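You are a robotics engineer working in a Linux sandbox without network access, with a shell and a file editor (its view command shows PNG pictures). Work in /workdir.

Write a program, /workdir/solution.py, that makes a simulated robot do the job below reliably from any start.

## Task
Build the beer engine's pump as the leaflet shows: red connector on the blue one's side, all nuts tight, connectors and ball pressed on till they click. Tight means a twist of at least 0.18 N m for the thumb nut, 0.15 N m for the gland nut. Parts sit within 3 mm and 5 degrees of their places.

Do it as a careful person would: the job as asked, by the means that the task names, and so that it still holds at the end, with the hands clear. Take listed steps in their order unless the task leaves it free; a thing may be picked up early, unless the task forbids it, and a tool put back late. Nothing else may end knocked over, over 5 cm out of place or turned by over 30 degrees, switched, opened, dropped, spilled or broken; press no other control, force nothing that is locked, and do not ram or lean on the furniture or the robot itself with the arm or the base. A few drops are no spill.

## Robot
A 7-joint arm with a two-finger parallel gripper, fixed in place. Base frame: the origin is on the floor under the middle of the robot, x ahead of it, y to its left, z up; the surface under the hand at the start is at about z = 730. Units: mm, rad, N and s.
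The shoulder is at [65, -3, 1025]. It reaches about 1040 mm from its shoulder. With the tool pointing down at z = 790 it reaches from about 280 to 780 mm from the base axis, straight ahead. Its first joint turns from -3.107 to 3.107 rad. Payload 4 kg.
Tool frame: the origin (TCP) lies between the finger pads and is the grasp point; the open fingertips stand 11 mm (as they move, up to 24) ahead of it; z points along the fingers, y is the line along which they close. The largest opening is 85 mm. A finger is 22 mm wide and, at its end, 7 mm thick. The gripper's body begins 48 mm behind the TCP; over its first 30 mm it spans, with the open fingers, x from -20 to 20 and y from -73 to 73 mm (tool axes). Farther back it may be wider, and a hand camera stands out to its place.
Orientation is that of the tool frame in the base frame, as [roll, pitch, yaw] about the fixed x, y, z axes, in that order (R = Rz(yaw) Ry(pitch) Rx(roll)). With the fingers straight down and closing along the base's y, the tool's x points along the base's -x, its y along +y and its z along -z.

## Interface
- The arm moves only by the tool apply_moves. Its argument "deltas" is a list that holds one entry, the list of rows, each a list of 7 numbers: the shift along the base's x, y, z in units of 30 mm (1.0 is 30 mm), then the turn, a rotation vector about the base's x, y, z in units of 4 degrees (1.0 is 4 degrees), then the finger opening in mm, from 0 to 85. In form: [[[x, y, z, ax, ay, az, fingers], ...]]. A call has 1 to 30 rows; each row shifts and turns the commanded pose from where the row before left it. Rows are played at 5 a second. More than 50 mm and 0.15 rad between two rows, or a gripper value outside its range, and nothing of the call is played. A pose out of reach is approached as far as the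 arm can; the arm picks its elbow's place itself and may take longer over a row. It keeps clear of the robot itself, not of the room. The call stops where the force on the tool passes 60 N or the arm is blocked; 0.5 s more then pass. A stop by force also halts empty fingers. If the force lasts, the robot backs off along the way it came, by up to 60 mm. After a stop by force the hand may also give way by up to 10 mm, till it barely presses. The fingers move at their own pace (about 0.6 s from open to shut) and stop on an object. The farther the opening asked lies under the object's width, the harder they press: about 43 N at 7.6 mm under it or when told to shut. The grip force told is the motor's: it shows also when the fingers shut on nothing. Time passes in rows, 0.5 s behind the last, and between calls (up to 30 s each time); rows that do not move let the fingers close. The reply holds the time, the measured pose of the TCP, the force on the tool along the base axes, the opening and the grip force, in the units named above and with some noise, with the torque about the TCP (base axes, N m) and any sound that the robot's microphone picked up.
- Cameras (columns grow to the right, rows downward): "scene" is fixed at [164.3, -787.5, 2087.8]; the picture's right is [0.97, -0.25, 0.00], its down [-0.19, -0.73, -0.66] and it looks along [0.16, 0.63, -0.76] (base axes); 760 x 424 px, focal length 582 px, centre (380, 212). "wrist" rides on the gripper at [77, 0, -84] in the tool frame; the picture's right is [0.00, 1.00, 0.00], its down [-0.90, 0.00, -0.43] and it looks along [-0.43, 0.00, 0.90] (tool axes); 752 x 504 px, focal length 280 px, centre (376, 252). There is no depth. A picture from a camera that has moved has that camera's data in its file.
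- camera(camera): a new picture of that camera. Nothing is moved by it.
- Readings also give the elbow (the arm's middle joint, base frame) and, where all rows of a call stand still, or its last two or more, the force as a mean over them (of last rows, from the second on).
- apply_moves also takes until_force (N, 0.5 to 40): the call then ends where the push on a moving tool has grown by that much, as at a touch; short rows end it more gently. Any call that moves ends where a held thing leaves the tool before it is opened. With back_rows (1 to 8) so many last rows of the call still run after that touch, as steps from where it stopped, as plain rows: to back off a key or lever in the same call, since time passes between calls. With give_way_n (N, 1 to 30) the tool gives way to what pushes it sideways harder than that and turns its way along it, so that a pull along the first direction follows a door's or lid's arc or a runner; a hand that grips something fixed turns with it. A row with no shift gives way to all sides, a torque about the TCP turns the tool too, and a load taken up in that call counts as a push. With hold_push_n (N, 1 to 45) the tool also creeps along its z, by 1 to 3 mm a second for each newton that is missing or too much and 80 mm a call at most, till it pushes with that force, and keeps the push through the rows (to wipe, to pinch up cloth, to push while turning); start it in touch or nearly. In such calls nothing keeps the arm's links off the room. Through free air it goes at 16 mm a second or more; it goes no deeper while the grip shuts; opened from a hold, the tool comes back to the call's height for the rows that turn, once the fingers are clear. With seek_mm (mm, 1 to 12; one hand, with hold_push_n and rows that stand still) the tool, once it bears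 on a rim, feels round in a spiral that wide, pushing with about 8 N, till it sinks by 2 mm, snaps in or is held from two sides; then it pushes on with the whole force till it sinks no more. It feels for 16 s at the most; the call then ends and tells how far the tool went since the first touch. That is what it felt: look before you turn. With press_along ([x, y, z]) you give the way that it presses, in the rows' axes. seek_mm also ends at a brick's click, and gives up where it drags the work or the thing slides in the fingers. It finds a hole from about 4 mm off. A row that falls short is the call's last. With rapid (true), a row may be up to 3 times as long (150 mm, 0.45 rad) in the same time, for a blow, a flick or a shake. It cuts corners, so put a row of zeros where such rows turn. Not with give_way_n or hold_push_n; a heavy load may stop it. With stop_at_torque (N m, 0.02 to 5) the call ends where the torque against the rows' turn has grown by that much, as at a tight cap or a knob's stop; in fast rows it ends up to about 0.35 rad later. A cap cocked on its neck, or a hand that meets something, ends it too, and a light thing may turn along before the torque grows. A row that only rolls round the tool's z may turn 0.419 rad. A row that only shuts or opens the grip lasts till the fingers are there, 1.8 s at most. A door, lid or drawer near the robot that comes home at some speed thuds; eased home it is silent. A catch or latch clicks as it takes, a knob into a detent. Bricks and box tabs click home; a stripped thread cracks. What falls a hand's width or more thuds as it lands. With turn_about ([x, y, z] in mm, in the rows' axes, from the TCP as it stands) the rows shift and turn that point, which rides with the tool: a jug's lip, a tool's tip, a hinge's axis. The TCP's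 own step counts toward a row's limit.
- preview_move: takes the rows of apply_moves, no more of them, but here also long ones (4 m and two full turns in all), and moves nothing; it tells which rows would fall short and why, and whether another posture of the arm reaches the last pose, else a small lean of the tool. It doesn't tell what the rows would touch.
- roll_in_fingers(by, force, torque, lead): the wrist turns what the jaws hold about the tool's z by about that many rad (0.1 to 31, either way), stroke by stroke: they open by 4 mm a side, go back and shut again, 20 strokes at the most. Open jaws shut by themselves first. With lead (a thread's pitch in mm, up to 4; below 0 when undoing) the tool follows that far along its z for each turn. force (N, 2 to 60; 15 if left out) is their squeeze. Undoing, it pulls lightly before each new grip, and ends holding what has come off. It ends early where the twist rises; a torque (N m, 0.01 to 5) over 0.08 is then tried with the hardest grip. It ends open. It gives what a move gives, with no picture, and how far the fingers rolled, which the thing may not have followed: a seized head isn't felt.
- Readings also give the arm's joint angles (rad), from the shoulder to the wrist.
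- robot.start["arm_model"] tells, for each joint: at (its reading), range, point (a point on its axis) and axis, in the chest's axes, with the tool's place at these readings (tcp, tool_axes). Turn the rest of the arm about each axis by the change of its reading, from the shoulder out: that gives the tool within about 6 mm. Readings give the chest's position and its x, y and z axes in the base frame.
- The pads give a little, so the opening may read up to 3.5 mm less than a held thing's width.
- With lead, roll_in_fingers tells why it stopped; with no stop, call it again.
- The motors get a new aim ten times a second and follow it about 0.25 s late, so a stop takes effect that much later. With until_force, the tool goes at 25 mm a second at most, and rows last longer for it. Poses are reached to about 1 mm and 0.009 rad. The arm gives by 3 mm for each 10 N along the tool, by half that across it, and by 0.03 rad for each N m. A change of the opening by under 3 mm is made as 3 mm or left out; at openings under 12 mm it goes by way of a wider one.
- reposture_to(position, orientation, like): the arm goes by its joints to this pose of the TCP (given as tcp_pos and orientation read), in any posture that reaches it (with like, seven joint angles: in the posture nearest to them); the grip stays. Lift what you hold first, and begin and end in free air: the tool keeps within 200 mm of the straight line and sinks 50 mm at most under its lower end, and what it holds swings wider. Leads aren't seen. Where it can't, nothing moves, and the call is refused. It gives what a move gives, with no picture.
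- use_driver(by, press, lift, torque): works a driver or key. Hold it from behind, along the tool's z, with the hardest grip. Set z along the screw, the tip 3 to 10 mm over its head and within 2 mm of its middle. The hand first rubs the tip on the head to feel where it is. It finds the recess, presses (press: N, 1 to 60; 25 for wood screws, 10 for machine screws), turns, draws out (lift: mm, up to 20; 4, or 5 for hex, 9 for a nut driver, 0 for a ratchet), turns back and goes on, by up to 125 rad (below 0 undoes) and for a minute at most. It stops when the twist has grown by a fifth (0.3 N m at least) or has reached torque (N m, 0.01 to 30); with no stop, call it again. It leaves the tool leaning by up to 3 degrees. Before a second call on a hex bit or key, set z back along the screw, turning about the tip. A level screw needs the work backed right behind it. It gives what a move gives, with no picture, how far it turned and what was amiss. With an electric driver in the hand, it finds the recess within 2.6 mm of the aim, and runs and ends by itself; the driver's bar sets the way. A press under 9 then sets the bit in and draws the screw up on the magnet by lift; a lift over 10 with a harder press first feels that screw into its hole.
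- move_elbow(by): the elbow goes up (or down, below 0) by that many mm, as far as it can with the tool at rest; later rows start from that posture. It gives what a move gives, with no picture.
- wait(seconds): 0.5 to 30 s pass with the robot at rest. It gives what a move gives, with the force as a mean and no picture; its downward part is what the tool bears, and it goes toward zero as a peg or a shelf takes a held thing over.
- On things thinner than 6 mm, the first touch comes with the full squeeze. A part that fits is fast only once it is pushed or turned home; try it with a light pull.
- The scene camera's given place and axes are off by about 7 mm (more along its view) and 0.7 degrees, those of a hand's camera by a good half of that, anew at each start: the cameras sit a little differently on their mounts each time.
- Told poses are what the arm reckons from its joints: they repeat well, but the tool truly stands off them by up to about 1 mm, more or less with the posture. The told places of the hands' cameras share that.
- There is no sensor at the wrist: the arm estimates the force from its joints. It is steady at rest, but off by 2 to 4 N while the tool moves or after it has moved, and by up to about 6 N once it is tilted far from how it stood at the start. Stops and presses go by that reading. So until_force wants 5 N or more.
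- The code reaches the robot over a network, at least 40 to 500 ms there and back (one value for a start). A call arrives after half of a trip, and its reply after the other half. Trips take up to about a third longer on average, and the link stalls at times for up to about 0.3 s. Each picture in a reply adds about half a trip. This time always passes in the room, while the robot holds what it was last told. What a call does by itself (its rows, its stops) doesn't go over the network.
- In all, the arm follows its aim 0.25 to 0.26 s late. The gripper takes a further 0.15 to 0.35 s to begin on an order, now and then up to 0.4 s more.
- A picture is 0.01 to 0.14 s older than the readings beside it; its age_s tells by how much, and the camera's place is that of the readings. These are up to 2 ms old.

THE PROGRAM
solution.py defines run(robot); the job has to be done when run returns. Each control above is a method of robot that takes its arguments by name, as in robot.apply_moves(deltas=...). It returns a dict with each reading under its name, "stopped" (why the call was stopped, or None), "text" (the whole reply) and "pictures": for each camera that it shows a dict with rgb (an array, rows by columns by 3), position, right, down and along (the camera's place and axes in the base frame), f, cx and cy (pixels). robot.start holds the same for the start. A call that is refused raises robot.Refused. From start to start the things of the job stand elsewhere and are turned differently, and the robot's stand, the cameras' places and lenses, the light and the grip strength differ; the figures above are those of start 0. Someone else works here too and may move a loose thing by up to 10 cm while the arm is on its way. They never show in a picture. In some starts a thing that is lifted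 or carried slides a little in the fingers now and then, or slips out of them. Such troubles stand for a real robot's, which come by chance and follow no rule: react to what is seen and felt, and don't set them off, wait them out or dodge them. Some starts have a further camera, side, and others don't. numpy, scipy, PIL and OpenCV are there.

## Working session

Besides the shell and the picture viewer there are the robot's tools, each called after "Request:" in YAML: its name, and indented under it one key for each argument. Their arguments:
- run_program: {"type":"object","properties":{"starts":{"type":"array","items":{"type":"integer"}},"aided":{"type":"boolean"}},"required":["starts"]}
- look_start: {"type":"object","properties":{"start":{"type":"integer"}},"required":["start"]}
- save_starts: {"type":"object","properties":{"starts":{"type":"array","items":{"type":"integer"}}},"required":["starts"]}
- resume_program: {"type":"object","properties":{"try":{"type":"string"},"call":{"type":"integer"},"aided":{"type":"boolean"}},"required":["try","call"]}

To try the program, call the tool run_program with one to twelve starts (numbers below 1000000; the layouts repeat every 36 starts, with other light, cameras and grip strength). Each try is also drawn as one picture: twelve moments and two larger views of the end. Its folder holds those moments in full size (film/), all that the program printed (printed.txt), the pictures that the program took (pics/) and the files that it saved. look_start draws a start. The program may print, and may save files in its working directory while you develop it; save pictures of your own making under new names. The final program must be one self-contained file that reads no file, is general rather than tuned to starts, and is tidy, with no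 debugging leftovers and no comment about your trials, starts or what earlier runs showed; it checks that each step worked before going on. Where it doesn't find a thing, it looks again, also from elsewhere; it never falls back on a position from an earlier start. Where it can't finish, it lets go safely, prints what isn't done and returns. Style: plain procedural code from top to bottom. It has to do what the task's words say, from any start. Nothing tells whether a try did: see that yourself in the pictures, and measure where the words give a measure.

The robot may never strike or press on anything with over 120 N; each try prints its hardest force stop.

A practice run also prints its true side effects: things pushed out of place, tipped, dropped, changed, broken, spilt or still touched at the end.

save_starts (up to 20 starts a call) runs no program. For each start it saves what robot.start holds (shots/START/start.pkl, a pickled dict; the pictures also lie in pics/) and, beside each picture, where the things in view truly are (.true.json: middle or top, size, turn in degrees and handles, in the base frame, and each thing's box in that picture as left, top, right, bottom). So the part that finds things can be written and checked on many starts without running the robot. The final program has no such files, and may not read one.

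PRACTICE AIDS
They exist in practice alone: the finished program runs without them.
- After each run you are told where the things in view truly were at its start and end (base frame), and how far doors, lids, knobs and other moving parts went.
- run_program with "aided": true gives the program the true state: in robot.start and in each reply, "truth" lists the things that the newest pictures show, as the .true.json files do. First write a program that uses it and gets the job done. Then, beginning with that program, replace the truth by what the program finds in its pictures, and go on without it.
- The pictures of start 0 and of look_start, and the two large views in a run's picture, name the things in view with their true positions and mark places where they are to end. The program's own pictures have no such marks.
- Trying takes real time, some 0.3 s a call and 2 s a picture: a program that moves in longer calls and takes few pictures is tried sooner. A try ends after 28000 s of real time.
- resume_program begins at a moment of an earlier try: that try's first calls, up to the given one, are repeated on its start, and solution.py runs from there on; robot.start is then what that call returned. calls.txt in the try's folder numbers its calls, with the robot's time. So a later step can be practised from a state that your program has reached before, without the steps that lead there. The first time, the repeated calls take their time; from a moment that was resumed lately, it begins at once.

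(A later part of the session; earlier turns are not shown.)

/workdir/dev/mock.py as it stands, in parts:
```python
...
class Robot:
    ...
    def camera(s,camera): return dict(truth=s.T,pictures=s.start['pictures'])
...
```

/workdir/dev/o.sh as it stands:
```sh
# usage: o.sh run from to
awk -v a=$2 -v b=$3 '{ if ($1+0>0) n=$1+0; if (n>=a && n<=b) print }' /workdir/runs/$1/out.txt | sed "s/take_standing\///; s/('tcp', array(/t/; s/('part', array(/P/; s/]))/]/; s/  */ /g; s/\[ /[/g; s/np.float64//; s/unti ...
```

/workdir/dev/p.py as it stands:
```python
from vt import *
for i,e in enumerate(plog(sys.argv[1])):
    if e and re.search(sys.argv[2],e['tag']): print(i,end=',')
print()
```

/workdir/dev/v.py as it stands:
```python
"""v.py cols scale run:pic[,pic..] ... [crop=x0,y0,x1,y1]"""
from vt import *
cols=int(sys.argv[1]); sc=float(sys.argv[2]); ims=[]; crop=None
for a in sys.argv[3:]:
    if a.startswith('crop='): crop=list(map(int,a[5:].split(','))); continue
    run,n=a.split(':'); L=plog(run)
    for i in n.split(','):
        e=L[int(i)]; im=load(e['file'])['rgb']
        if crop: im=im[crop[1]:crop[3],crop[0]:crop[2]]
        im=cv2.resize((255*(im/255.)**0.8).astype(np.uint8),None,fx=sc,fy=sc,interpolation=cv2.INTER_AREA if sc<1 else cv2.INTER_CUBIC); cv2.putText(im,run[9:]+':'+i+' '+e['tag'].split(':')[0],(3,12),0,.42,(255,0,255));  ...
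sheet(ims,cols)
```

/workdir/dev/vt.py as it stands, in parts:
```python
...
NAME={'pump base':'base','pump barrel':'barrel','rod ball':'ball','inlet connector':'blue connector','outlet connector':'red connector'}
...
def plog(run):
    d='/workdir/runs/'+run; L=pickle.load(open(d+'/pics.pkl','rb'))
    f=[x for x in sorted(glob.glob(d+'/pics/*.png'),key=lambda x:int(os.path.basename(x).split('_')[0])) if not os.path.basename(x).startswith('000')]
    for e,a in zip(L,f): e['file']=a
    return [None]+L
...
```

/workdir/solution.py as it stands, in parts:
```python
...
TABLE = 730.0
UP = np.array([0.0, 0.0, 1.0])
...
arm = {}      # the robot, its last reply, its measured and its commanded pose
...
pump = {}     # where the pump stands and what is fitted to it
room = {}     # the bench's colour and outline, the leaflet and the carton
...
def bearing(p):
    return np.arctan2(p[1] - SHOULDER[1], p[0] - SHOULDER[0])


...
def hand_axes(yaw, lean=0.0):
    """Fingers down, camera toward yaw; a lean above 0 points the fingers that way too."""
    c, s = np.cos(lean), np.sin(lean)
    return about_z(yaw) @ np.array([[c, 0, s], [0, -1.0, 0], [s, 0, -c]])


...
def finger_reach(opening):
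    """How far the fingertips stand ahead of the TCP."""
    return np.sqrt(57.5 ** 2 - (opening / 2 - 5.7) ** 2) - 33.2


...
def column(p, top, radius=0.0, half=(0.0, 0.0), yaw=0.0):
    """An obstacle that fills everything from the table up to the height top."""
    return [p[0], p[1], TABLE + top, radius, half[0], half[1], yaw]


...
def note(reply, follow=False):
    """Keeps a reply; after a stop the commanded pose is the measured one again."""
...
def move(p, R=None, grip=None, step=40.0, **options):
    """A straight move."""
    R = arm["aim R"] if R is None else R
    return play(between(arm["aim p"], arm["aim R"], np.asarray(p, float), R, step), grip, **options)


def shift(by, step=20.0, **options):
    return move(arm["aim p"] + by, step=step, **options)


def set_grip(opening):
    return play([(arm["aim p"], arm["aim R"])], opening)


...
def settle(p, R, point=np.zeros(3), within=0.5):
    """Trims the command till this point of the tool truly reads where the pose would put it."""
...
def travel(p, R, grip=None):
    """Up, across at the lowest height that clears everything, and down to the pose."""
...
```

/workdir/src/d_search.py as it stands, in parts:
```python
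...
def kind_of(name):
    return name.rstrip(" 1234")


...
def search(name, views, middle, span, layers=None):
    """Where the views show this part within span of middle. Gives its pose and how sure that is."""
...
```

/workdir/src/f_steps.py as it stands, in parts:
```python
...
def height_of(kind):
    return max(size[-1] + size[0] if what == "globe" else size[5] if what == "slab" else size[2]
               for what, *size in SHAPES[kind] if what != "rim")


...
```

View /tmp/a.png

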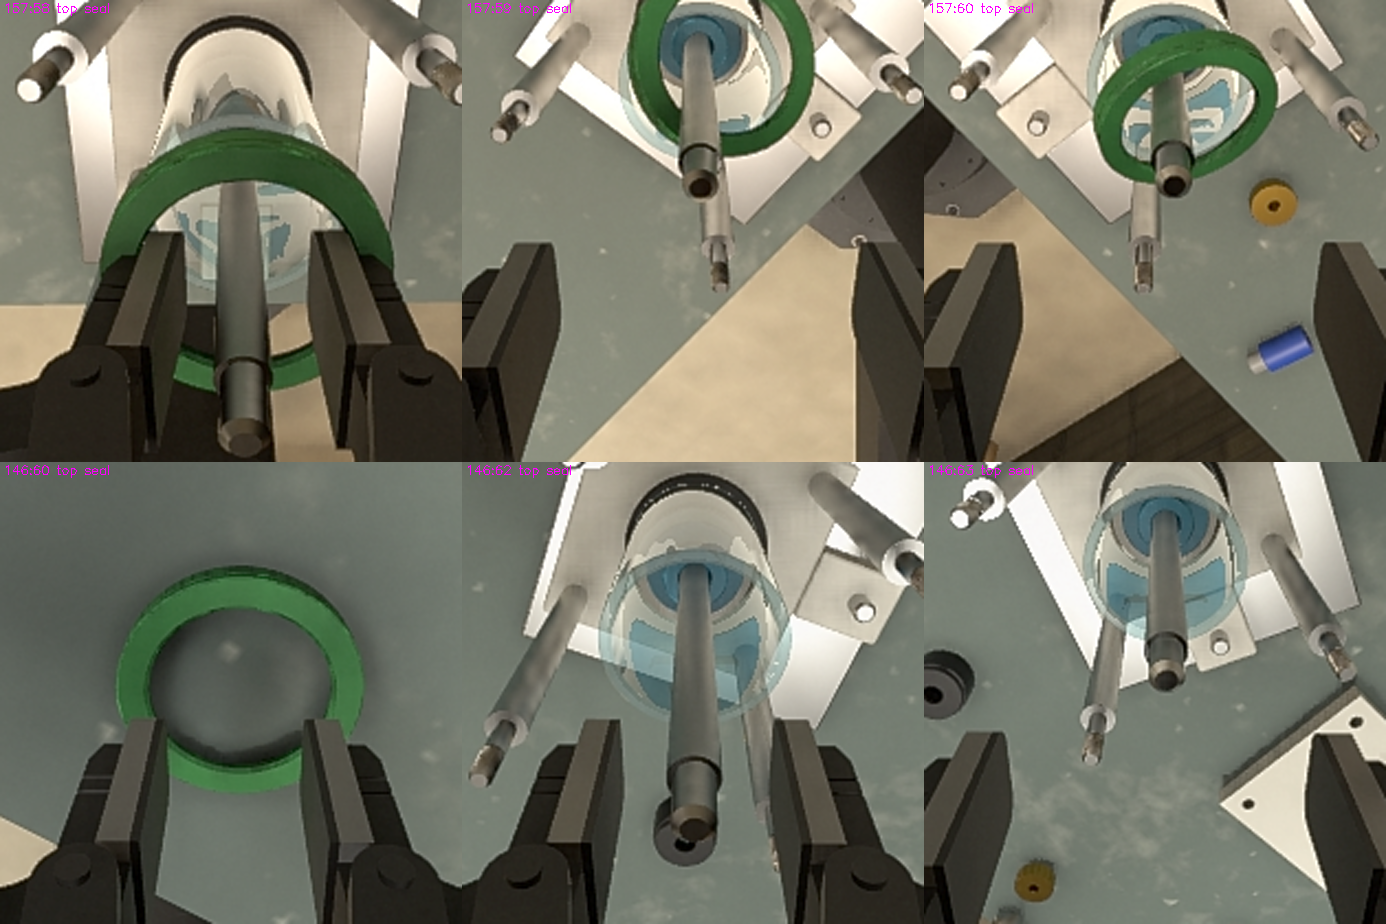

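```bash
cd /workdir && bash dev/o.sh 021_start150 443 454 170 | sed 's/ q \[[^]]*\]//'; echo; bash dev/o.sh 021_start152 206 224 170 | sed 's/ q \[[^]]*\]//'; echo; bash dev/o.sh 021_start147 428 440 170 | sed 's/ q \[[^]]*\]//'
```

```text
 443 pic 103 take/lf/look
 > confirm gland seal True [585.58 127.83 730. ] [0. 0. 1.] 0.9
 444 1323s take/travel t[585. , 127.4, 778.9] F [0.2 -0.7 0.3] w 35.7 0.0 
 445 pic 104 take/look
 > confirm gland seal True [585.92 127.96 730. ] [0. 0. 1.] 0.92
 > confirm gland seal True [585.84 127.94 730. ] [0. 0. 1.] 0.9
 446 1324s take uf=12 t[586. , 127.9, 758.6] F [-1.7 -0.4 -0.2] w 35.7 0.0 
 447 1325s take t[586. , 127.9, 756.4] F [-3.9 1.6 -1.1] w 35.7 0.1 
 448 1326s take/set_grip t[585.9, 127.9, 756.4] F [-3.7 1.9 -1.3] w 16.8 6.8 
 449 1328s take/pause wait t[585.9, 127.9, 756.4] F [-3.8 2. -1.2] w 16.8 7.1 
 450 1329s take P[98.74, -127.74, 27.9 ] F [0. -1.7 -1.6] w 16.8 7.4 
 451 pic 105 take/look
 > check_hold gland seal [-0.6 -0.09 26.4 ] [0. -0. -1.] [0.75, 0.78]
 452 1332s bring/travel P[22.75, -36.21, 209.2 ] F [-1.7 0.8 -0.7] w 14.5 0.0 heard: thud | stopped in row 10: the held thing left the tool; the c
 453 pic 106 bring/travel/look
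gland seal: it slipped out of the fingers
 454 1333s make_safe/rise t[487.5, 60. , 995.8] F [-0.9 -0.9 0.1] w 14.5 0.0 
== gland seal 454

 208 293s feel_in/lower uf=6 P[2.11, 0.91, 191.18] F [-0.2 -1.4 -0.6] w 16.3 4.8 stopped in row 5: the force on the tool changed by as much as w
 209 294s feel_in P[1.09, 0.12, 195.02] F [-0.2 -1.5 -1.4] w 16.3 5.0 
 210 295s feel_in/hold_at uf=10 P[1.34, -0.01, 194.12] F [-0.1 -1.6 -2. ] w 16.3 5.0 
 213 298s feel_in/lower uf=6 P[1.95, 0.13, 190.93] F [-1.2 -2.2 -1.2] w 16.3 4.8 stopped in row 5: the force on the tool changed by as much as w
 214 300s feel_in P[2.04, 0.16, 195.13] F [-0.6 -1.3 -1.4] w 18.9 1.8 stopped in row 2: the held thing left the tool; the commanded pose is now 
 215 pic 54 feel_in/look
 > check_hold flap valve [-4.74 -0.2 36.7 ] [0.02 0. -1. ] [0.45, 0.55]
 216 301s feel_in P[2.14, 1.71, 196.33] F [-0.8 -1.6 0.3] w 16.0 4.2 
 217 302s feel_in/hold_at uf=10 P[1.98, 2.03, 196.23] F [-1.5 -1.4 1.7] w 16.0 4.4 
 221 305s feel_in/lower uf=6 P[2.21, 1.47, 196.42] F [-0.5 -1.7 0.5] w 16.0 4.4 stopped in row 3: the force on the tool changed by as much as wa
 222 306s feel_in P[2.35, 0.22, 199.82] F [0.4 -1.6 -2. ] w 14.4 0.1 stopped in row 2: the held thing left the tool; the commanded pose is now t
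 223 pic 55 feel_in/look
flap valve: it slipped out of the fingers
 224 308s make_safe/rise t[528.8, 379.5, 996.4] F [-1.5 -1.6 -1.8] w 14.4 0.1 
== flap valve 224

 428 1434s tighten_again/rise t[460.5, -76.8, 935.3] F [0.1 -1.5 -3.4] w 39.1 0.1 
== gland seal 428
 429 1437s take/lf/travel t[315.7, -202.1, 911.5] F [-0.4 -0.7 -1.9] w 36.5 0.0 
 430 1438s take/lf/travel t[315.6, -202.5, 881.5] F [-0.7 -1. -2.1] w 36.5 0.0 
 431 pic 105 take/lf/look
 > confirm gland seal True [315.92 -201.82 730. ] [0. 0. 1.] 0.82
 432 1441s take/travel t[315.5, -202. , 779.6] F [-0.5 -1.7 -1.7] w 36.5 0.0 
 433 pic 106 take/look
 > confirm gland seal True [316.02 -202.22 730. ] [0. 0. 1.] 0.73
 > confirm gland seal True [315.99 -202.11 730. ] [0. 0. 1.] 0.75
 434 1443s take uf=12 t[316.3, -202.3, 759.7] F [0.4 -0.2 -0.7] w 36.5 0.1 
 435 1444s take t[315.9, -202.2, 756.6] F [0.4 -0.1 -0.6] w 36.5 0.1 
 436 1447s take/set_grip t[316.1, -202.3, 756.3] F [0.2 -0.6 -2.4] w 16.5 4.2 stopped in row 1: the held thing left the tool; the commanded pose 
 437 1448s take/pause wait t[316.3, -202.4, 756.3] F [0.7 -0.6 -1.9] w 16.8 6.2 
 438 1450s take P[186.43, -164. , 28.5 ] F [-0.8 -0.9 -3.9] w 16.8 6.9 
 439 pic 107 take/look
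 > check_hold gland seal [-0.29 0.44 26.3 ] [-0. 0. -1.] [0.49, 0.46]
 440 1454s bring/travel P[0.09, -0.52, 226.4 ] F [-1. -2.3 -3.2] w 16.8 6.3 
```

```bash
cd /workdir && L=$(grep "== flap" runs/021_start152/out.txt | head -1 | awk '{print $NF}'); bash dev/o.sh 021_start152 $((L+6)) 205 150 | sed 's/ q \[[^]]*\]//; s/stopped in row/SIR/' | grep -v "confirm" | head -40; cd dev; python3 p.py 021_start152 flap; python3 v.py 4 2 crop=290,210,460,380 021_start152:49,50,51,52,53,54,55 021_start150:106
```

```text
 179 262s take uf=12 t[139.9, 609.8, 761. ] F [0.6 -2.2 -0.2] w 35.8 0.1 
 181 264s take t[140.7, 611.5, 758.4] F [0. -1.4 0.4] w 35.8 0.0 
 182 265s take/set_grip t[140.7, 611.6, 758.9] F [-0.4 -1. 0.7] w 17.3 4.1 
 183 266s take/pause wait t[140.7, 611.6, 758.9] F [-0.4 -1. 0.9] w 17.3 4.2 
 184 268s take P[-438.35, 95.51, 28. ] F [-0.4 -0.6 -4.1] w 17.3 3.7 
 185 pic 50 take/look
 > check_hold flap valve [-0.4 0.21 28.9 ] [-0. 0. -1.] [0.52, 0.65]
 186 272s bring/travel P[-0.53, -1.37, 225.9 ] F [-0.4 -1.2 -1.6] w 17.3 3.7 
 187 pic 51 bring/look
 > check_hold flap valve [-5.65 -0.21 36.69] [0.02 0. -1. ] [0.49, 0.67]
 > refit_pump 0.23 [523.52 377.48 730. ] 0.88
 > sight flap valve [1.28 0.9 ] 0.68
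 188 274s feel_in/hold_at uf=10 P[0.95, 0.82, 203.72] F [0. -1.8 0. ] w 17.3 3.7 
 189 276s feel_in/lower uf=6 P[1.58, 0.03, 190.73] F [-0.8 -1.3 -0.4] w 17.3 4.2 SIR 7: the force on the tool cha
 190 277s feel_in P[0.57, 0.05, 194.22] F [-1.1 -1.7 -1.7] w 17.3 4.4 
 191 pic 52 feel_in/look
 > check_hold flap valve [-5.83 0.13 36.69] [0.02 0. -1. ] [0.58, 0.55]
 192 278s feel_in/hold_at uf=10 P[1.33, 1.41, 193.79] F [-0.7 -1.9 -2.2] w 17.3 4.2 
 193 279s feel_in/lower uf=6 P[1.06, 2.33, 191.5 ] F [-0.1 -0.4 -0.4] w 17.3 4.0 SIR 4: the force on the tool cha
 194 280s feel_in P[0.95, 1.92, 195.69] F [1.2 -1.7 -2.8] w 17.3 4.3 
 195 281s feel_in/hold_at uf=10 P[0.38, 0.43, 193.63] F [-0.3 -2.3 -1.1] w 17.3 3.7 
 197 283s feel_in/lower uf=6 P[1.1 , 1.73, 191.63] F [-0.3 -1.4 -1.5] w 17.3 3.9 SIR 4: the force on the tool cha
 198 284s feel_in P[1.27, 1.92, 195.72] F [-0.7 -2. -1.8] w 17.3 3.7 
 199 285s feel_in/hold_at uf=10 P[-0.13, 0.83, 192.88] F [0.8 -1. 0.5] w 17.3 3.8 
 201 287s feel_in/lower uf=6 P[0.86, 1.02, 191.02] F [-0.1 -2. -1.1] w 17.3 4.1 SIR 4: the force on the tool chan
 202 288s feel_in P[0.72, 0.9 , 195.41] F [-0.9 -1.3 -2.4] w 17.3 4.2 
 203 pic 53 feel_in/look
 > check_hold flap valve [-5.96 -0.08 36.68] [0.02 0. -1. ] [0.56, 0.63]
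 204 289s feel_in/hold_at uf=10 P[0.48, -0.33, 193.43] F [-0.5 -0.8 -0.6] w 17.3 3.9 
48,49,50,51,52,53,54,55,56,57,58,59,60,61,62,63,64,65,66,67,68,69,70,71,72,73,74,75,76,77,78,79,80,81,82,83,84,85,
```

View /tmp/a.png

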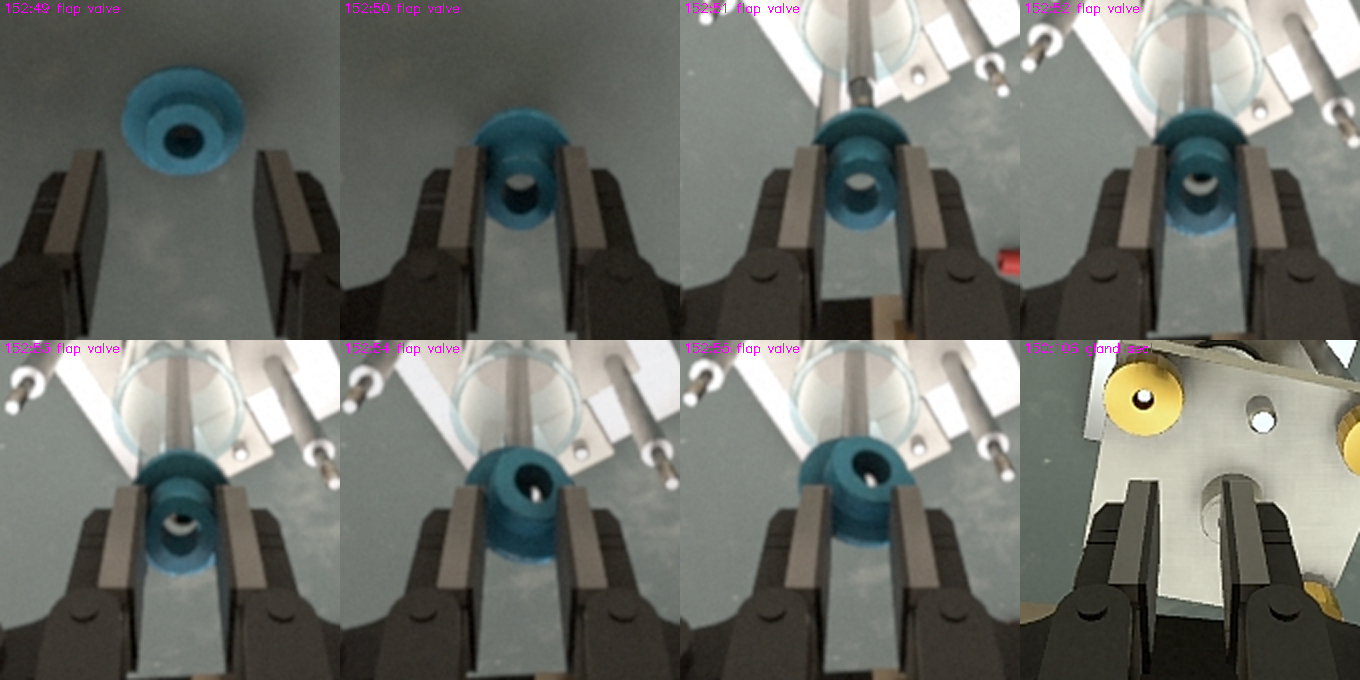

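```bash
cd /workdir/dev && cat > slides.py <<'EOF'
from vt import *
for d in sorted(sum([glob.glob('/workdir/runs/%s_*'%a) for a in sys.argv[1:]],[])):
    run=os.path.basename(d)
    try: L=plog(run)
    except Exception: continue
    prev=None
    for i,e in enumerate(L):
        if not e or not e['held'] or not e['truth'] or e['held']=='base': prev=None; continue
        k=kind_of(e['held']); t,Q=e['hold']; mid=e['p']+e['R']@(t+Q[:,2]*height_of(k)/2)
        c=[x for x in e['truth'] if NAME.get(x['name'],x['name'])==k]
        if not c: continue
        x=min(c,key=lambda x:np.linalg.norm(x['centre']-mid)); err=(x['centre']-mid)@e['R']; inh=(x['centre']-e['p'])@e['R']
        tilt=np.degrees(np.arccos((e['R']@Q)[2,2]))
        first=prev is None or prev[0]!=e['held']
        if first and (np.linalg.norm(err)>2.6 or abs(tilt-x['tilt'])>3.5) or not first and (np.linalg.norm(inh-prev[1])>2.2 or abs(tilt-x['tilt'])>3.5):
            print(run[2:3],run[9:],i,e['tag'][:44],'FIRST' if first else (inh-prev[1]).round(1),'err',err.round(1),'tilt %.0f vs %d'%(tilt,x['tilt']))
        prev=(e['held'],inh)
EOF
python3 slides.py 017 018 021 | grep -v "^[78].*seal" | head -50
```

```text
7 97 20 :draw_base_nearer/move_aside/take_anyhow/tak FIRST err [-0.7  0.2  4.1] tilt 0 vs 0
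8 110 29 foot valve:bring/inspect/look_from/look [ 1.7 -1.7  0.4] err [ 0.2 -1.4 -0.2] tilt 0 vs 0
8 117 48 flap valve:bring/travel/look [ 19.5 -24.2 169.9] err [ 27.7 -23.7 159.2] tilt 3 vs 0
8 117 53 flap valve:feel_in/look [-0.7  0.5 -2.3] err [ 5.1  1.  -9.6] tilt 0 vs 15
8 117 54 flap valve:feel_in/look [-0.4 -1.   1.9] err [ 5.3  0.  -7.7] tilt 0 vs 22
8 117 55 flap valve:feel_in/look [-1.   0.1 -0. ] err [ 3.9  0.5 -7.7] tilt 0 vs 27
8 117 56 flap valve:feel_in/look [ 0.7  1.1 -0.4] err [ 4.8  1.6 -8.1] tilt 0 vs 27
8 117 57 flap valve:feel_in/look [ 0.3 -0.5  0.3] err [ 5.1  0.8 -7.8] tilt 0 vs 28
8 117 61 flap valve:bring/look [-0.8 -0.6  3.3] err [-0.2 -0.9  2.1] tilt 0 vs 1
1 144 122 red connector:take_standing/stand_up/take_an FIRST err [-2.9 -0.6 -1.2] tilt 90 vs 90
1 146 60 top seal:take_standing/take/look FIRST err [ 2.4  0.6 28.4] tilt 0 vs 0
1 146 61 top seal:bring/look [-174.3 -309.1  196.2] err [-179.8 -308.2  211.4] tilt 1 vs 0
1 146 62 top seal:bring/look [  1.   -2.6 -65.1] err [-178.9 -310.5  146.4] tilt 0 vs 0
1 146 67 top block:take_standing/take/look FIRST err [-0.1 -0.5 28.4] tilt 0 vs 0
1 150 106 gland seal:bring/travel/look [ 50.8 -21.3 202.7] err [ 51.9 -21.5 201.8] tilt 0 vs 0
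1 152 52 flap valve:feel_in/look [-1.   0.4 -0.8] err [ 4.1  0.2 -9.4] tilt 0 vs 7
1 152 53 flap valve:feel_in/look [ 1.1 -0.2  0.2] err [ 5.4 -0.4 -9.2] tilt 0 vs 6
1 152 54 flap valve:feel_in/look [ 0.6  1.6 11.7] err [6.1 1.4 2.5] tilt 0 vs 63
1 152 55 flap valve:feel_in/look [ 0.9 -0.3  4.7] err [5.8 1.2 7.2] tilt 0 vs 67
1 166 58 flap valve:bring/look [ 0.6 -0.2  0.1] err [ 7.5 -0.3 -9.4] tilt 0 vs 7
1 174 113 gland seal:feel_in/look [ 0.5  0.1 -0.1] err [ 0.9  0.2 -1.7] tilt 0 vs 4
1 174 114 gland seal:feel_in/look [ 0.2 -0.5 -0.3] err [ 0.5  0.  -2. ] tilt 0 vs 8
```

```bash
cd /workdir && python3 - <<'EOF'
import re,glob,itertools
for f in sorted(glob.glob('runs/021_*/out.txt')+glob.glob('runs/018_*/out.txt')):
    step=None; seq={}
    for l in open(f):
        if l.startswith('=='): step=' '.join(l.split()[1:-1])
        m=re.search(r"\('part'.* w ([\d.]+) ([\d.]+)",l)
        if m and step in('flap valve','gland seal'): seq.setdefault(step,[]).append((m[1]+('!' if 'left' in l else '')+('L' if 'lower' in l else ''),float(m[2])))
    for k,v in seq.items():
        print(f[7:8],f[14:17],k[:5],' '.join('%s/%.0f'%(a,list(g)[0][1]) for a,g in itertools.groupby(v,key=lambda x:x[0]))[:170])
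EOF
```

```text
8 117 flap  17.3/4 16.0!/0 17.3/4 17.3L/4 17.3/4 17.3L/4 17.3/4 17.3L/3 17.3/4 17.3L/4 17.3/4 17.3L/4 16.7/4 17.3/4 20.3L/14 21.2/21 21.2L/21 21.2/20 21.2L/21 21.2/20 21.2L/21 21.2/2
8 120 flap  16.8/3 17.2/3 21.2L/22 21.2/22 21.2L/22
1 144 flap  17.2/4 21.9L/22 21.9/22 21.9L/22 21.9/22 21.9L/22 21.9/22 21.9L/22 21.9/22 21.9L/22
1 144 gland 16.3/7 16.8/5 19.2L/18
1 145 flap  17.2/4 21.2L/21 21.5/21 21.5L/21 21.5/21 21.5L/21
1 145 gland 16.8/5 19.2L/19 19.2/19 19.2L/19
1 146 flap  15.7/7 22.0L/29
1 147 flap  17.1/4 21.2L/27
1 147 gland 16.8/7 19.7L/23
1 150 flap  17.1/5 22.0L/25 22.0/25 22.0L/25
1 150 gland 16.8/7 14.5!/0
1 152 flap  17.3/4 17.3L/4 17.3/4 17.3L/4 17.3/4 17.3L/4 17.3/4 17.3L/4 17.3/4 16.3L/5 16.3/5 16.3L/5 18.9!/2 16.0/4 16.0L/4 14.4!/0
1 153 flap  16.8/4 21.1L/29 21.1/26 21.1L/26 21.1/26 21.1L/26 21.1/26 21.1L/26 21.1/26 21.1L/26 21.1/26 21.1L/26 21.1/26 21.1L/27
1 153 gland 16.8/6 20.1L/24
1 157 flap  17.2/4 21.5L/21
1 166 flap  17.1/3 16.8/4 17.1L/3 17.1/4 17.1L/4 17.1/5 17.1L/4 17.1/4 16.8L/4 16.8/4 17.1L/4 17.1/4 17.1L/4 17.1/4 17.1L/4 17.1/5 16.8L/4 16.8/4 17.1L/4 17.1/4 17.1L/4 17.1/4 16.8L/
1 166 gland 15.9/8 19.2L/22
1 174 flap  17.3/4 21.6L/24 21.6/24 21.6L/24 21.6/23 21.6L/24
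1 174 gland 16.8/7 19.9L/21 19.9/21 19.9L/22 19.9/21 19.9L/21 19.9/21 19.9L/20 19.9/22 19.9L/21 19.9/21 19.9L/21 19.9/21 19.9L/21 19.9/21 19.9L/21
```

```bash
cd /workdir && f() { bash dev/o.sh "$@" | sed 's/ q \[[^]]*\]//; s/stopped in row/SIR/; s/: the force on the tool.*//'; }; f 021_start146 405 422 150 | grep -v "pic\|refit"; echo; f 021_start166 676 690 150;  echo; f 021_start166 372 400 150 | grep -v "pic\|hold_at\| feel_in P"
```

```text
 405 1212s take/set_grip t[618.8, 48.7, 762.2] F [0.7 0.4 -0.4] w 25.2 28.9 
 406 1214s take/pause wait t[618.8, 48.7, 762.2] F [0.8 0.5 -0.4] w 25.2 28.8 
 407 1216s take P[-110.21, -417.1 , 31.02] F [-1.2 1.5 -1.2] w 25.2 28.7 
 > check_hold thumb nut 4 [-0.25 -0.05 32.2 ] [-0. 0. -1.] [0.97, 0.98]
 409 1220s bring/travel P[40.61, -39.34, 181.04] F [1.4 1. -2.9] w 25.2 28.8 
 > check_hold thumb nut 4 [-1.21 0.15 32.19] [-0. 0. -1.] [0.96, 0.97]
 > sight thumb nut [40.58 -39.58] 0.73
 411 1223s feel_in/hold_at uf=10 P[40.77, -39.57, 159.85] F [-1.1 -0.6 -1.4] w 25.2 29.1 
 412 1225s feel_in/lower uf=6 P[40.67, -39.7 , 150.15] F [-1.3 0.9 0.9] w 25.2 28.4 SIR 6
 413 1287s screw_tight roll_in_fingers P[42.14, -38.52, 149.03] F [-0.4 0.4 0.3] w 38.3 0.2 fingers rolled: 15.184
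 414 1360s screw_tight roll_in_fingers P[41.96, -38.58, 147.63] F [-0.2 1.5 0.1] w 38.3 0.0 fingers rolled: 15.708
 415 1410s screw_tight roll_in_fingers P[40.23, -40.17, 147.15] F [1.3 0.1 -1.3] w 38.3 0.0 fingers rolled: 6.964 | stopped: 
 416 1412s let_go/set_grip t[554.3, 449.5, 909.7] F [1.4 0.2 -1.3] w 38.3 0.0 
 417 1413s let_go/rise t[554.1, 449.2, 934.3] F [0.3 -0.1 -3. ] w 38.3 0.0 
 418 1416s measure/inspect/lf/travel t[500.6, 447.7, 984.9] F [1.2 -0.2 -1. ] w 60.5 0.0 
 420 1421s measure/inspect/lf/travel t[482.7, 464.1, 983.8] F [-0.6 1.6 0.6] w 60.5 0.0 
 > measure thumb nut 4 (([41.57, -39.25, 143.84]), (0.006473573800691923)) 0.86 0.59 [(([40.91, -38.93, 151.63]), 0)]
thumb nut 4: the hand has no room at the pump
 422 1423s make_safe/rise t[483. , 464. , 1013.9] F [1.5 0.8 -0.5] w 60.5 0.0 
== thumb nut 4 422

 676 1728s measure/inspect/lf/travel t[556.1, 78. , 995.1] F [1.2 -0.8 -0.5] w 60.0 0.2 
 677 pic 136 measure/inspect/lf/look
 > refit_pump 0.14 [563.42 91.43 730. ] 0.92
 > measure gland nut (([-0.1 , 0.33, 147.3 ]), (0.052438342432937164)) 0.83 0.75 [(([0.54, 0.45, 163. ]), 0), (([0.6 , -0.54, 161. ]), 0)]
== blue connector 677
 > search blue connector None 0.0
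 678 1732s stand_up/take/confirm/find/lf/travel t[503. , -67.7, 976. ] F [-0.7 -1.8 0.7] w 84.9 0.0 
 679 pic 137 stand_up/take/confirm/find/lf/look
 680 1734s stand_up/take/confirm/find/lf/travel t[502.8, -69.3, 975.8] F [0.3 0.3 0.3] w 84.9 0.1 
 681 pic 138 stand_up/take/confirm/find/lf/look
 > search blue connector [505.12 -68.41 739.3 ] 0.82
 > confirm blue connector False [505.12 -68.41 739.3 ] [1. 0.07 0. ] 0.7
 > search blue connector None 0.0
 682 1737s stand_up/take/confirm/find/lf/travel t[503.7, -67.2, 975.2] F [0.1 -1.8 0.7] w 84.9 0.1 
 683 pic 139 stand_up/take/confirm/find/lf/look
 684 1740s stand_up/take/confirm/find/lf/travel t[503.4, -68.9, 975.6] F [-0.5 -0.5 0.3] w 84.9 0.1 
 685 pic 140 stand_up/take/confirm/find/lf/look
 > search blue connector [504.95 -68.67 739.3 ] 0.81
 > confirm blue connector False [504.95 -68.67 739.3 ] [1. 0.07 0. ] 0.69
 > search blue connector None 0.0
 686 1743s stand_up/take/confirm/find/lf/travel t[503.9, -67.4, 975.7] F [0.3 -1.5 0. ] w 84.9 0.1 
 687 pic 141 stand_up/take/confirm/find/lf/look
 688 1746s stand_up/take/confirm/find/lf/travel t[503.3, -68.9, 975.7] F [-0.3 -0.2 -0.7] w 84.9 0.2 
 689 pic 142 stand_up/take/confirm/find/lf/look
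 > search blue connector [505.09 -68.64 739.3 ] 0.83
 > confirm blue connector False [505.09 -68.64 739.3 ] [1. 0.07 0. ] 0.71
 > search blue connector None 0.0
 690 1749s stand_up/take/confirm/find/lf/travel t[503.8, -67.5, 975.9] F [-1.8 -0.4 1.4] w 84.9 0.1 

 374 473s feel_in/lower uf=10 P[0.21, 0.94, 137.6 ] F [0.2 -0.9 -0.2] w 23.7 37.6 SIR 5
 377 476s feel_in/lower uf=10 P[-0.79, 0.52, 137.9 ] F [0.2 -3. -0.9] w 23.7 37.9 SIR 4
 381 481s feel_in/lower uf=10 P[-0.96, 0.42, 137.5 ] F [-1.8 -2.9 1.1] w 23.7 37.8 SIR 4
 > check_hold top block [-0.38 0.52 48.7 ] [-0. -0. -1.] [0.6, 0.74]
 388 487s feel_in/lower uf=10 P[-1.55, -0.86, 137.5 ] F [-2.5 -2.3 -0.9] w 23.7 37.8 SIR 5
 391 490s feel_in/lower uf=10 P[0.55, -0.4 , 137.6 ] F [-3.9 -3.6 -0.9] w 23.7 37.9 SIR 5
 397 496s feel_in/lower uf=10 P[0.29, 0.12, 137.3 ] F [-1.3 -3.6 -0.1] w 23.7 38.0 SIR 4
 > check_hold top block [-0.21 0.16 48.7 ] [0. -0. -1.] [0.71, 0.78]
```

```bash
cd /workdir && f() { bash dev/o.sh "$@" | sed 's/ q \[[^]]*\]//; s/stopped in row/SIR/; s/: the force on the tool.*//'; }; grep "measure top\|measure flap\|measure barrel" runs/021_start166/out.txt | sed 's/array//g; s/np.float64//g; s/  */ /g'; f 021_start166 360 373 150 | grep -v "pic\|refit"; f 021_start166 425 520 150 | grep "lower\|==\|: \|set_down\|measure top"; for r in 144 153; do L=$(grep "== flap" runs/021_start$r/out.txt | head -1 | awk '{print $NF}'); f 021_start$r $L $((L+50)) 150 | grep "lower\|check_hold fl\|sight fl\|measure fl"; done;  L=$(grep "== gland seal" runs/021_start174/out.txt | head -1 | awk '{print $NF}'); f 021_start174 $L $((L+50)) 150 | grep "lower\|check_hold gl\|sight gl\|measure gl"
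```

```text
 > measure barrel (([ 0.48, -0.81, 33.92]), (0.004775349098292571)) 0.77 0.0 [(([-0.34, -0.46, 81. ]), 0)]
 > measure flap valve (([ 1.04, -1.7 , 64.68]), (0.036628671358840834)) 0.87 0.37 [(([ 0.83, -1.46, 69. ]), 0)]
 > measure top seal (([ 1.58, -0.82, 117.51]), (0.07692200139150075)) 0.35 0.4 [(([ -2.01, -6.62, 130. ]), 17)]
 > measure top block (([ -0.22, -0.53, 123.67]), (0.00133882664418467)) 0.84 0.61 [(([ -0.49, -0.87, 127. ]), 0), (([ -0.49, -0.87, 141. ]), 0)]
 > check_hold top block [0.43 -0.23 48.7 ] [-0. 0. -1.] [0.86, 0.88]
 361 457s bring/travel P[-0.77, 0.43, 227.3 ] F [-0.8 -2.6 -2.1] w 23.7 37.3 
 > check_hold top block [-0.07 -0.72 48.7 ] [-0. 0. -1.] [0.72, 0.82]
 > sight top block [0.47 -1.56] 0.0
 363 458s feel_in/hold_at uf=10 P[0.27, -1.32, 204.3 ] F [-1.5 -3.7 -2.1] w 23.7 37.5 
 364 463s feel_in/lower uf=8 P[0.5 , -1.27, 153.8 ] F [-1.6 -1.2 0.1] w 23.7 37.8 
 365 464s feel_in/hold_at uf=10 P[-0.76, 0.61, 154.4 ] F [-0.9 -0.9 0. ] w 23.7 37.9 
 367 467s feel_in/lower uf=10 P[-0.23, -0.99, 137.3 ] F [0.3 -1.2 0. ] w 23.7 37.1 SIR 9
 368 468s feel_in P[-0.42, -0.43, 141.1 ] F [1.4 -0.4 -1.1] w 23.7 37.5 
 > check_hold top block [-0.39 0.13 48.7 ] [-0. -0. -1.] [0.68, 0.77]
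 370 469s feel_in/hold_at uf=10 P[0. , 0.86, 140.5 ] F [3.2 -1.2 -2.7] w 23.7 38.1 
 429 526s feel_in/lower uf=10 P[0.81, -1.31, 137.91] F [-4.8 -1.7 -0.7] w 23.7 38.0 SIR 4
 435 531s feel_in/lower uf=10 P[0.96, 0.59, 139. ] F [-1.6 -1.4 -0.4] w 23.7 37.8 SIR 4
 442 537s feel_in/lower uf=10 P[-0.76, 0.89, 139.02] F [2. -0.9 -0.5] w 23.1 37.9 SIR 4
top block: it does not go on
 445 543s make_safe/set_down/travel P[-393.72, 32.53, 214.69] F [-0.2 0.8 -0.9] w 23.1 37.6 
 446 545s make_safe/set_down/travel P[-394.03, 33.33, 19.5 ] F [-1.4 -1.8 -0.5] w 23.1 37.7 
 447 546s make_safe/set_down uf=8 P[-393.73, 32.83, 3.99] F [-0.5 -1.1 -0.5] w 23.1 38.1 
 448 548s make_safe/set_down uf=6 P[-394.17, 31.8 , 0.79] F [-0.8 -0.7 4.3] w 23.1 37.7 
 449 550s make_safe/set_down/let_go/set_grip t[506.4, -299.4, 778.9] F [-0.5 -1.1 0.8] w 44.1 0.0 
 450 551s make_safe/set_down/let_go/rise t[505.5, -299.4, 816.8] F [-2.4 -1.4 -1.7] w 44.1 0.0 
== top block 450
 470 576s feel_in/lower uf=8 P[0.88, -2.23, 151.4 ] F [-0.9 -2.3 -2.4] w 23.7 37.5 
 472 580s feel_in/lower uf=10 P[-0.11, -0.26, 123.5 ] F [-2.1 -1.3 -0.3] w 23.7 38.1 SIR 12
 > measure top block (([-0.22, -0.53, 123.67]), (0.00133882664418467)) 0.84 0.61 [(([-0.49, -0.87, 127. ]), 0), (([-0.49, -0.87, 141. ]), 0)]
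== thumb nut 1 478
 495 609s feel_in/lower uf=6 P[39.7 , 39.33, 150.5 ] F [-0.9 0.3 1.1] w 25.5 37.6 SIR 6
 496 673s screw_tight roll_in_fingers P[39.83, 39.79, 147.8 ] F [-0.2 -2.8 0.1] w 38.4 0.1 fingers rolled: 16.057
 497 746s screw_tight roll_in_fingers P[39.66, 39.65, 144.9 ] F [-0.4 -0.7 -0.2] w 38.4 0.1 fingers rolled: 15.708
 498 795s screw_tight roll_in_fingers P[39.87, 39.97, 144.3 ] F [-0.6 -0.8 -0.6] w 38.4 0.1 fingers rolled: 6.301 | stopped: t
== thumb nut 2 504
 518 822s feel_in/lower uf=6 P[-39.82, -40.42, 150.5 ] F [-0.4 -1.2 -0.5] w 26.1 37.5 SIR 5: the force on the too
 519 884s screw_tight roll_in_fingers P[-39.92, -40.27, 148.7 ] F [1. -1.1 0.9] w 38.7 0.1 fingers rolled: 15.01
 520 957s screw_tight roll_in_fingers P[-40.35, -40.97, 147.2 ] F [-1.4 -1.7 0.4] w 38.7 0.0 fingers rolled: 15.708
 > check_hold flap valve [-0.66 -0.5 29. ] [-0. 0. -1.] [0.62, 0.69]
 > check_hold flap valve [-0.67 -0.11 29. ] [-0. 0. -1.] [0.65, 0.71]
 > sight flap valve [-0.43 1.11] 0.82
 180 250s feel_in/lower uf=6 P[-0.74, 1.89, 186.7 ] F [-2.1 0.1 1.7] w 21.9 22.2 SIR 9
 > check_hold flap valve [-0.92 0.52 28.99] [-0. 0. -1.] [0.75, 0.79]
 187 256s feel_in/lower uf=6 P[-0.17, 1.95, 187.2 ] F [-1.2 0.6 1.2] w 21.9 22.0 SIR 4
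 191 260s feel_in/lower uf=6 P[-0.48, 1.71, 186.81] F [-0.6 -0.8 2.4] w 21.9 22.1 SIR 3
 194 263s feel_in/lower uf=6 P[-1.3 , 1.38, 186.6 ] F [-1.5 1.3 1.2] w 21.9 21.9 SIR 4
 > check_hold flap valve [-0.56 0.48 29. ] [0. 0. -1.] [0.73, 0.79]
 201 270s feel_in/lower uf=6 P[-1.06, -0.02, 159.3 ] F [-1.2 1.3 0.3] w 21.9 22.4 
 > measure flap valve (([-1.09, 1. , 64.58]), (0.02949579754144351)) 0.9 0.41 [(([-1.55, 2.35, 69. ]), 0)]
 > check_hold flap valve [-0.43 -0.11 29.1 ] [-0. -0. -1.] [0.56, 0.68]
 > check_hold flap valve [-0.02 0.04 29.1 ] [-0. -0. -1.] [0.55, 0.62]
 > sight flap valve [-0.9 -1.12] 0.78
 181 283s feel_in/lower uf=6 P[-1.7 , -1.02, 186.9 ] F [-1.5 -0.8 -1.2] w 21.1 29.2 SIR 9
 > check_hold flap valve [-0.86 0. 29.1 ] [-0. -0. -1.] [0.74, 0.77]
 186 287s feel_in/lower uf=6 P[-0.59, -0.68, 186.59] F [-1.7 -0.3 -1.1] w 21.1 26.1 SIR 3
 189 291s feel_in/lower uf=6 P[-1.56, -0.35, 187.3 ] F [-1. 0.2 -0.9] w 21.1 26.3 SIR 3
 192 294s feel_in/lower uf=6 P[-1.84, -1.74, 187.29] F [-1.6 -0.2 -0.6] w 21.1 25.8 SIR 3
 > check_hold flap valve [-0.2 -0.09 29.11] [-0. -0. -1.] [0.73, 0.74]
 199 301s feel_in/lower uf=6 P[-0.86, -2.83, 187.49] F [-0.9 0.1 -0.5] w 21.1 26.2 SIR 3
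 205 307s feel_in/lower uf=6 P[-0.36, -1.43, 186.59] F [-1.5 0.5 -0.3] w 21.1 26.4 SIR 3
 208 312s feel_in/lower uf=6 P[0.56, -0.89, 160.59] F [-1.5 0.5 -0.7] w 21.1 26.7 
 > check_hold gland seal [-0.28 -0.19 26.1 ] [0. -0. -1.] [0.76, 0.79]
 > check_hold gland seal [-1.05 0.05 26.1 ] [-0. -0. -1.] [0.7, 0.6]
 > sight gland seal [0.28 -1.27] 0.77
 479 1539s feel_in/lower uf=7 P[0.56, -1.23, 185.1 ] F [-0.8 3.4 0.2] w 19.9 21.0 SIR 10
 > check_hold gland seal [-1.47 0.13 26.1 ] [-0. 0. -1.] [0.78, 0.66]
 486 1546s feel_in/lower uf=7 P[0.43, -0.32, 185.4 ] F [-0.6 3.6 0.9] w 19.9 21.5 SIR 4
 489 1550s feel_in/lower uf=7 P[-0.43, -1.1 , 185.2 ] F [0.7 1.1 2.4] w 19.9 21.0 SIR 4
 493 1555s feel_in/lower uf=7 P[-0.08, -1.12, 185.3 ] F [0.1 0.9 2.3] w 19.9 20.5 SIR 4
 > check_hold gland seal [-0.77 -0.18 26.1 ] [0. -0. -1.] [0.77, 0.78]
 497 1559s feel_in/lower uf=7 P[0.06, -2.35, 185.9 ] F [0.6 0.6 2.1] w 19.9 20.7 SIR 4
 500 1563s feel_in/lower uf=7 P[0.79, -1.51, 184.6 ] F [-0.1 2.4 0.9] w 19.9 21.3 SIR 4
 504 1568s feel_in/lower uf=7 P[1.39, -1.06, 184.9 ] F [0.6 2.3 1.4] w 19.9 21.1 SIR 4
 > check_hold gland seal [-0.83 -0.03 26.1 ] [0. -0. -1.] [0.67, 0.81]
 508 1574s feel_in/lower uf=7 P[0.39, -0.15, 158.3 ] F [0.8 2.6 1.9] w 19.9 21.4 SIR 11
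```

```bash
cd /workdir && sed -n '212,218p' runs/021_start157/calls.txt; cat > dev/x3.py <<'EOF'
def run(robot):
    arm.update({"robot": robot, "held": None, "grip": 30.0, "trim": np.zeros(6), "failed poses": []})
    note(robot.start, True)
    def tr(tag):
        r = robot.camera(camera='wrist'); print(tag, arm['p'].round(1), arm['width'], arm['force'].round(1), [(t['centre'], t['tilt']) for t in r['truth'] if t['name'] == 'top seal'])
    tr('start'); set_grip(17); tr('17')
    for k in range(3): shift(UP * 4); tr('up')
    shift(UP * 13); tr('up')
EOF
cat src/[a-f]_*.py dev/x3.py > solution.py
```

```text
212 279.9 s apply_moves
213 280.6 s apply_moves
214 281.8 s apply_moves
215 282.9 s apply_moves
216 283.7 s apply_moves
217 286.2 s apply_moves
218 286.3 s camera
```

Request:
resume_program:
  try: "021_start157"
  call: 214
  aided: true

```text
start 157: the program ran to its end; ended at 287 s after 11 calls; force stops 0; side effects: eng collar is still touched; picture: runs/022_start157/film.png
truly, at the start (base frame, mm): pump base middle [353.0, 294.0, 808.0], turned -46.0 degrees; foot valve middle [498.0, 595.0, 743.0], turned -128.0 degrees; bottom seal middle [140.0, 463.0, 734.0], turned 146.0 degrees; pump barrel middle [410.0, 432.0, 777.0], turned 20.0 degrees; piston middle [374.0, 504.0, 810.0], turned 154.0 degrees; flap valve middle [278.0, 391.0, 736.0], turned 128.0 degrees; top seal middle [29.0, 642.0, 734.0], turned 36.0 degrees; top block middle [550.0, 324.0, 747.0], turned -137.0 degrees; gland seal middle [636.0, 115.0, 734.0], turned -40.0 degrees; thumb nut middle [609.0, 533.0, 737.0], turned 101.0 degrees; thumb nut middle [530.0, 153.0, 737.0], turned 158.0 degrees; thumb nut middle [439.0, 213.0, 737.0], turned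 54.0 degrees; thumb nut middle [700.0, 300.0, 737.0], turned 157.0 degrees; gland nut middle [642.0, 9.0, 741.0], turned 37.0 degrees; rod ball middle [616.0, 385.0, 739.0], turned -27.0 degrees; inlet connector middle [464.0, 109.0, 739.0], turned -51.0 degrees
truly, at the end (base frame, mm): pump base middle [353.0, 294.0, 808.0], turned -46.0 degrees; bottom seal middle [366.0, 307.0, 760.0], turned 111.0 degrees; pump barrel middle [366.0, 307.0, 811.0], turned 4.0 degrees; piston middle [366.0, 308.0, 851.0], turned 139.0 degrees; flap valve middle [366.0, 307.0, 799.0], turned 124.0 degrees; top seal middle [363.0, 310.0, 883.0], turned -9.0 degrees; top block middle [550.0, 324.0, 747.0], turned -137.0 degrees; gland seal middle [636.0, 115.0, 734.0], turned -40.0 degrees; thumb nut middle [609.0, 533.0, 737.0], turned 101.0 degrees; thumb nut middle [530.0, 153.0, 737.0], turned 158.0 degrees; thumb nut middle [439.0, 213.0, 737.0], turned 54.0 degrees; thumb nut middle [700.0, 300.0, 737.0], turned 157.0 degrees; gland nut middle [642.0, 9.0, 741.0], turned 37.0 degrees; rod ball middle [616.0, 385.0, 739.0], turned -27.0 degrees; inlet connector middle [464.0, 109.0, 739.0], turned -51.0 degrees; outlet connector middle [672.0, 225.0, 739.0], turned 132.0 degrees
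start [367.2 307.8 882.3] 29.5 [ 0.8 -1.1  3.5] [([367.0, 307.0, 860.0], 0)]
17 [367.4 307.7 882.3] 17.2 [ 1.  -1.3  3. ] [([364.0, 311.0, 859.0], 1)]
up [366.9 307.2 885.5] 17.2 [ 1.1 -0.8 -0.7] [([363.0, 310.0, 862.0], 1)]
up [366.6 307.2 889.7] 17.2 [ 1.8 -0.2 -0.4] [([363.0, 310.0, 866.0], 1)]
up [366.6 307.2 893.2] 17.2 [ 1.6 -0.1  0. ] [([363.0, 310.0, 870.0], 1)]
up [366.5 307.3 906.2] 17.2 [ 1.2 -2.1 -0.3] [([363.0, 310.0, 883.0], 1)]
```

```bash
cd /workdir && python3 - <<'EOF'
import cv2,glob,numpy as np
f=sorted(x for x in glob.glob(f'/workdir/runs/022_start157/pics/*wrist.png'))
print(len(f))
cv2.imwrite('/tmp/a.png',np.hstack([cv2.resize(cv2.imread(f[i])[190:400,270:480],None,fx=2.4,fy=2.4,interpolation=cv2.INTER_CUBIC) for i in (-6,-5,-1)]))
EOF
```

```text
6
```

View /tmp/a.png

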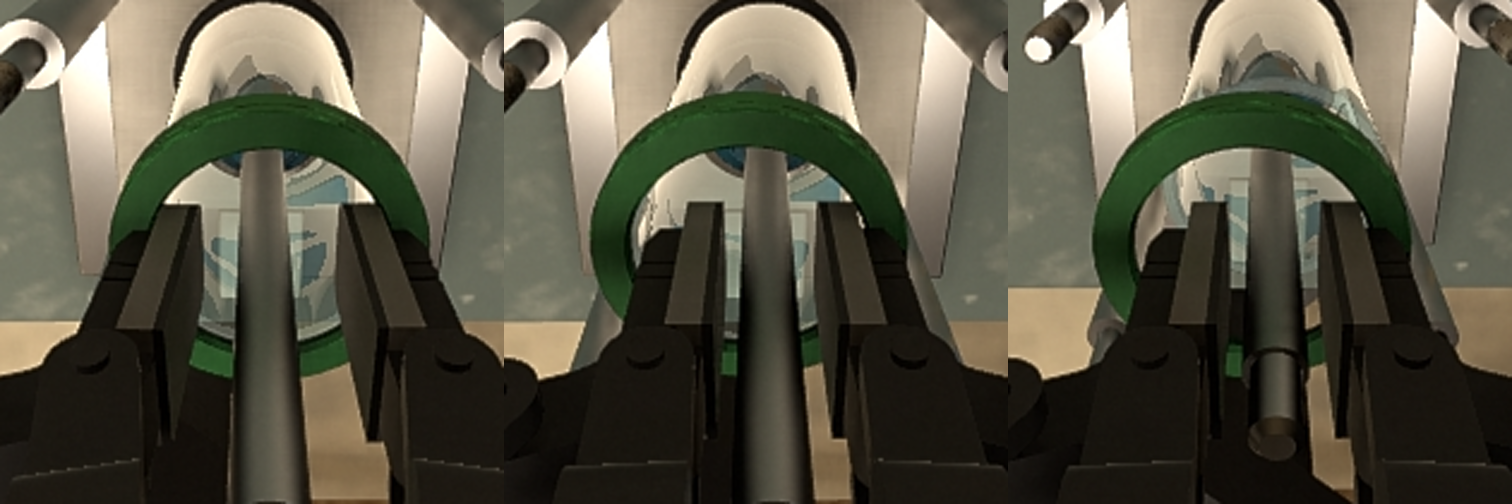

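```bash
cd /workdir && cat > dev/x2.py <<'EOF'
def run(robot):
    arm.update({"robot": robot, "held": None, "grip": 85.0, "trim": np.zeros(6), "failed poses": []}); pump["fitted"] = {}; room.update({"columns": [], "kept free": []})
    note(robot.start, True)
    T = {t['name']: t for t in robot.start['truth']}
    room['columns'] = [column(T['pump base']['centre'], 160, 110)] + [column(t['centre'], 160, 30) for n, t in T.items() if n in ('piston', 'pump barrel')]
    n = 'top seal'
    def tr():
        x = [t for t in robot.camera(camera='wrist')['truth'] if t['name'] == n][0]; T[n] = x; return np.array(x['centre']), x['tilt']
    for tip, cmd in ((2.5, 32), (4, 32), (5, 32), (6, 32), (5, 36)):
        out = []
        for k in range(4):
            c = np.array([*T[n]['centre'][:2], TABLE]); R = hand_axes(bearing(c) + 0.2 * (k - 1.5))
            p = c + UP * (finger_reach(30) + tip)
            travel(p + UP * 22, R, 14); move(p + UP * 3, step=8); settle(p + UP * 3, R); shift(-UP * 3)
            set_grip(cmd); w = arm['width']
            shift(UP * 28, step=7); shift(UP * 60, step=30); shift(-UP * 60, step=30); a, ta = tr(); z = arm['p'][2] - finger_reach(30) - (a[2] - 4.4)
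            shift(-UP * 22, step=8); shift(-UP * (6 + 3 * (k % 2)), step=3, until_force=6); set_grip(15); shift(UP * 22, step=8); b, tb = tr()
            out.append('%.0f:d%.0f,t%d,m%.0f%s' % (w, z, ta, np.linalg.norm((b - a)[:2]), ',STUCK' if b[2] > 737 else ''))
            if b[2] > 737: set_grip(45); set_grip(0); set_grip(14); tr()
        print(tip, cmd, *out)
EOF
cat src/[a-f]_*.py dev/x2.py > solution.py
```

```text
(no output)
```

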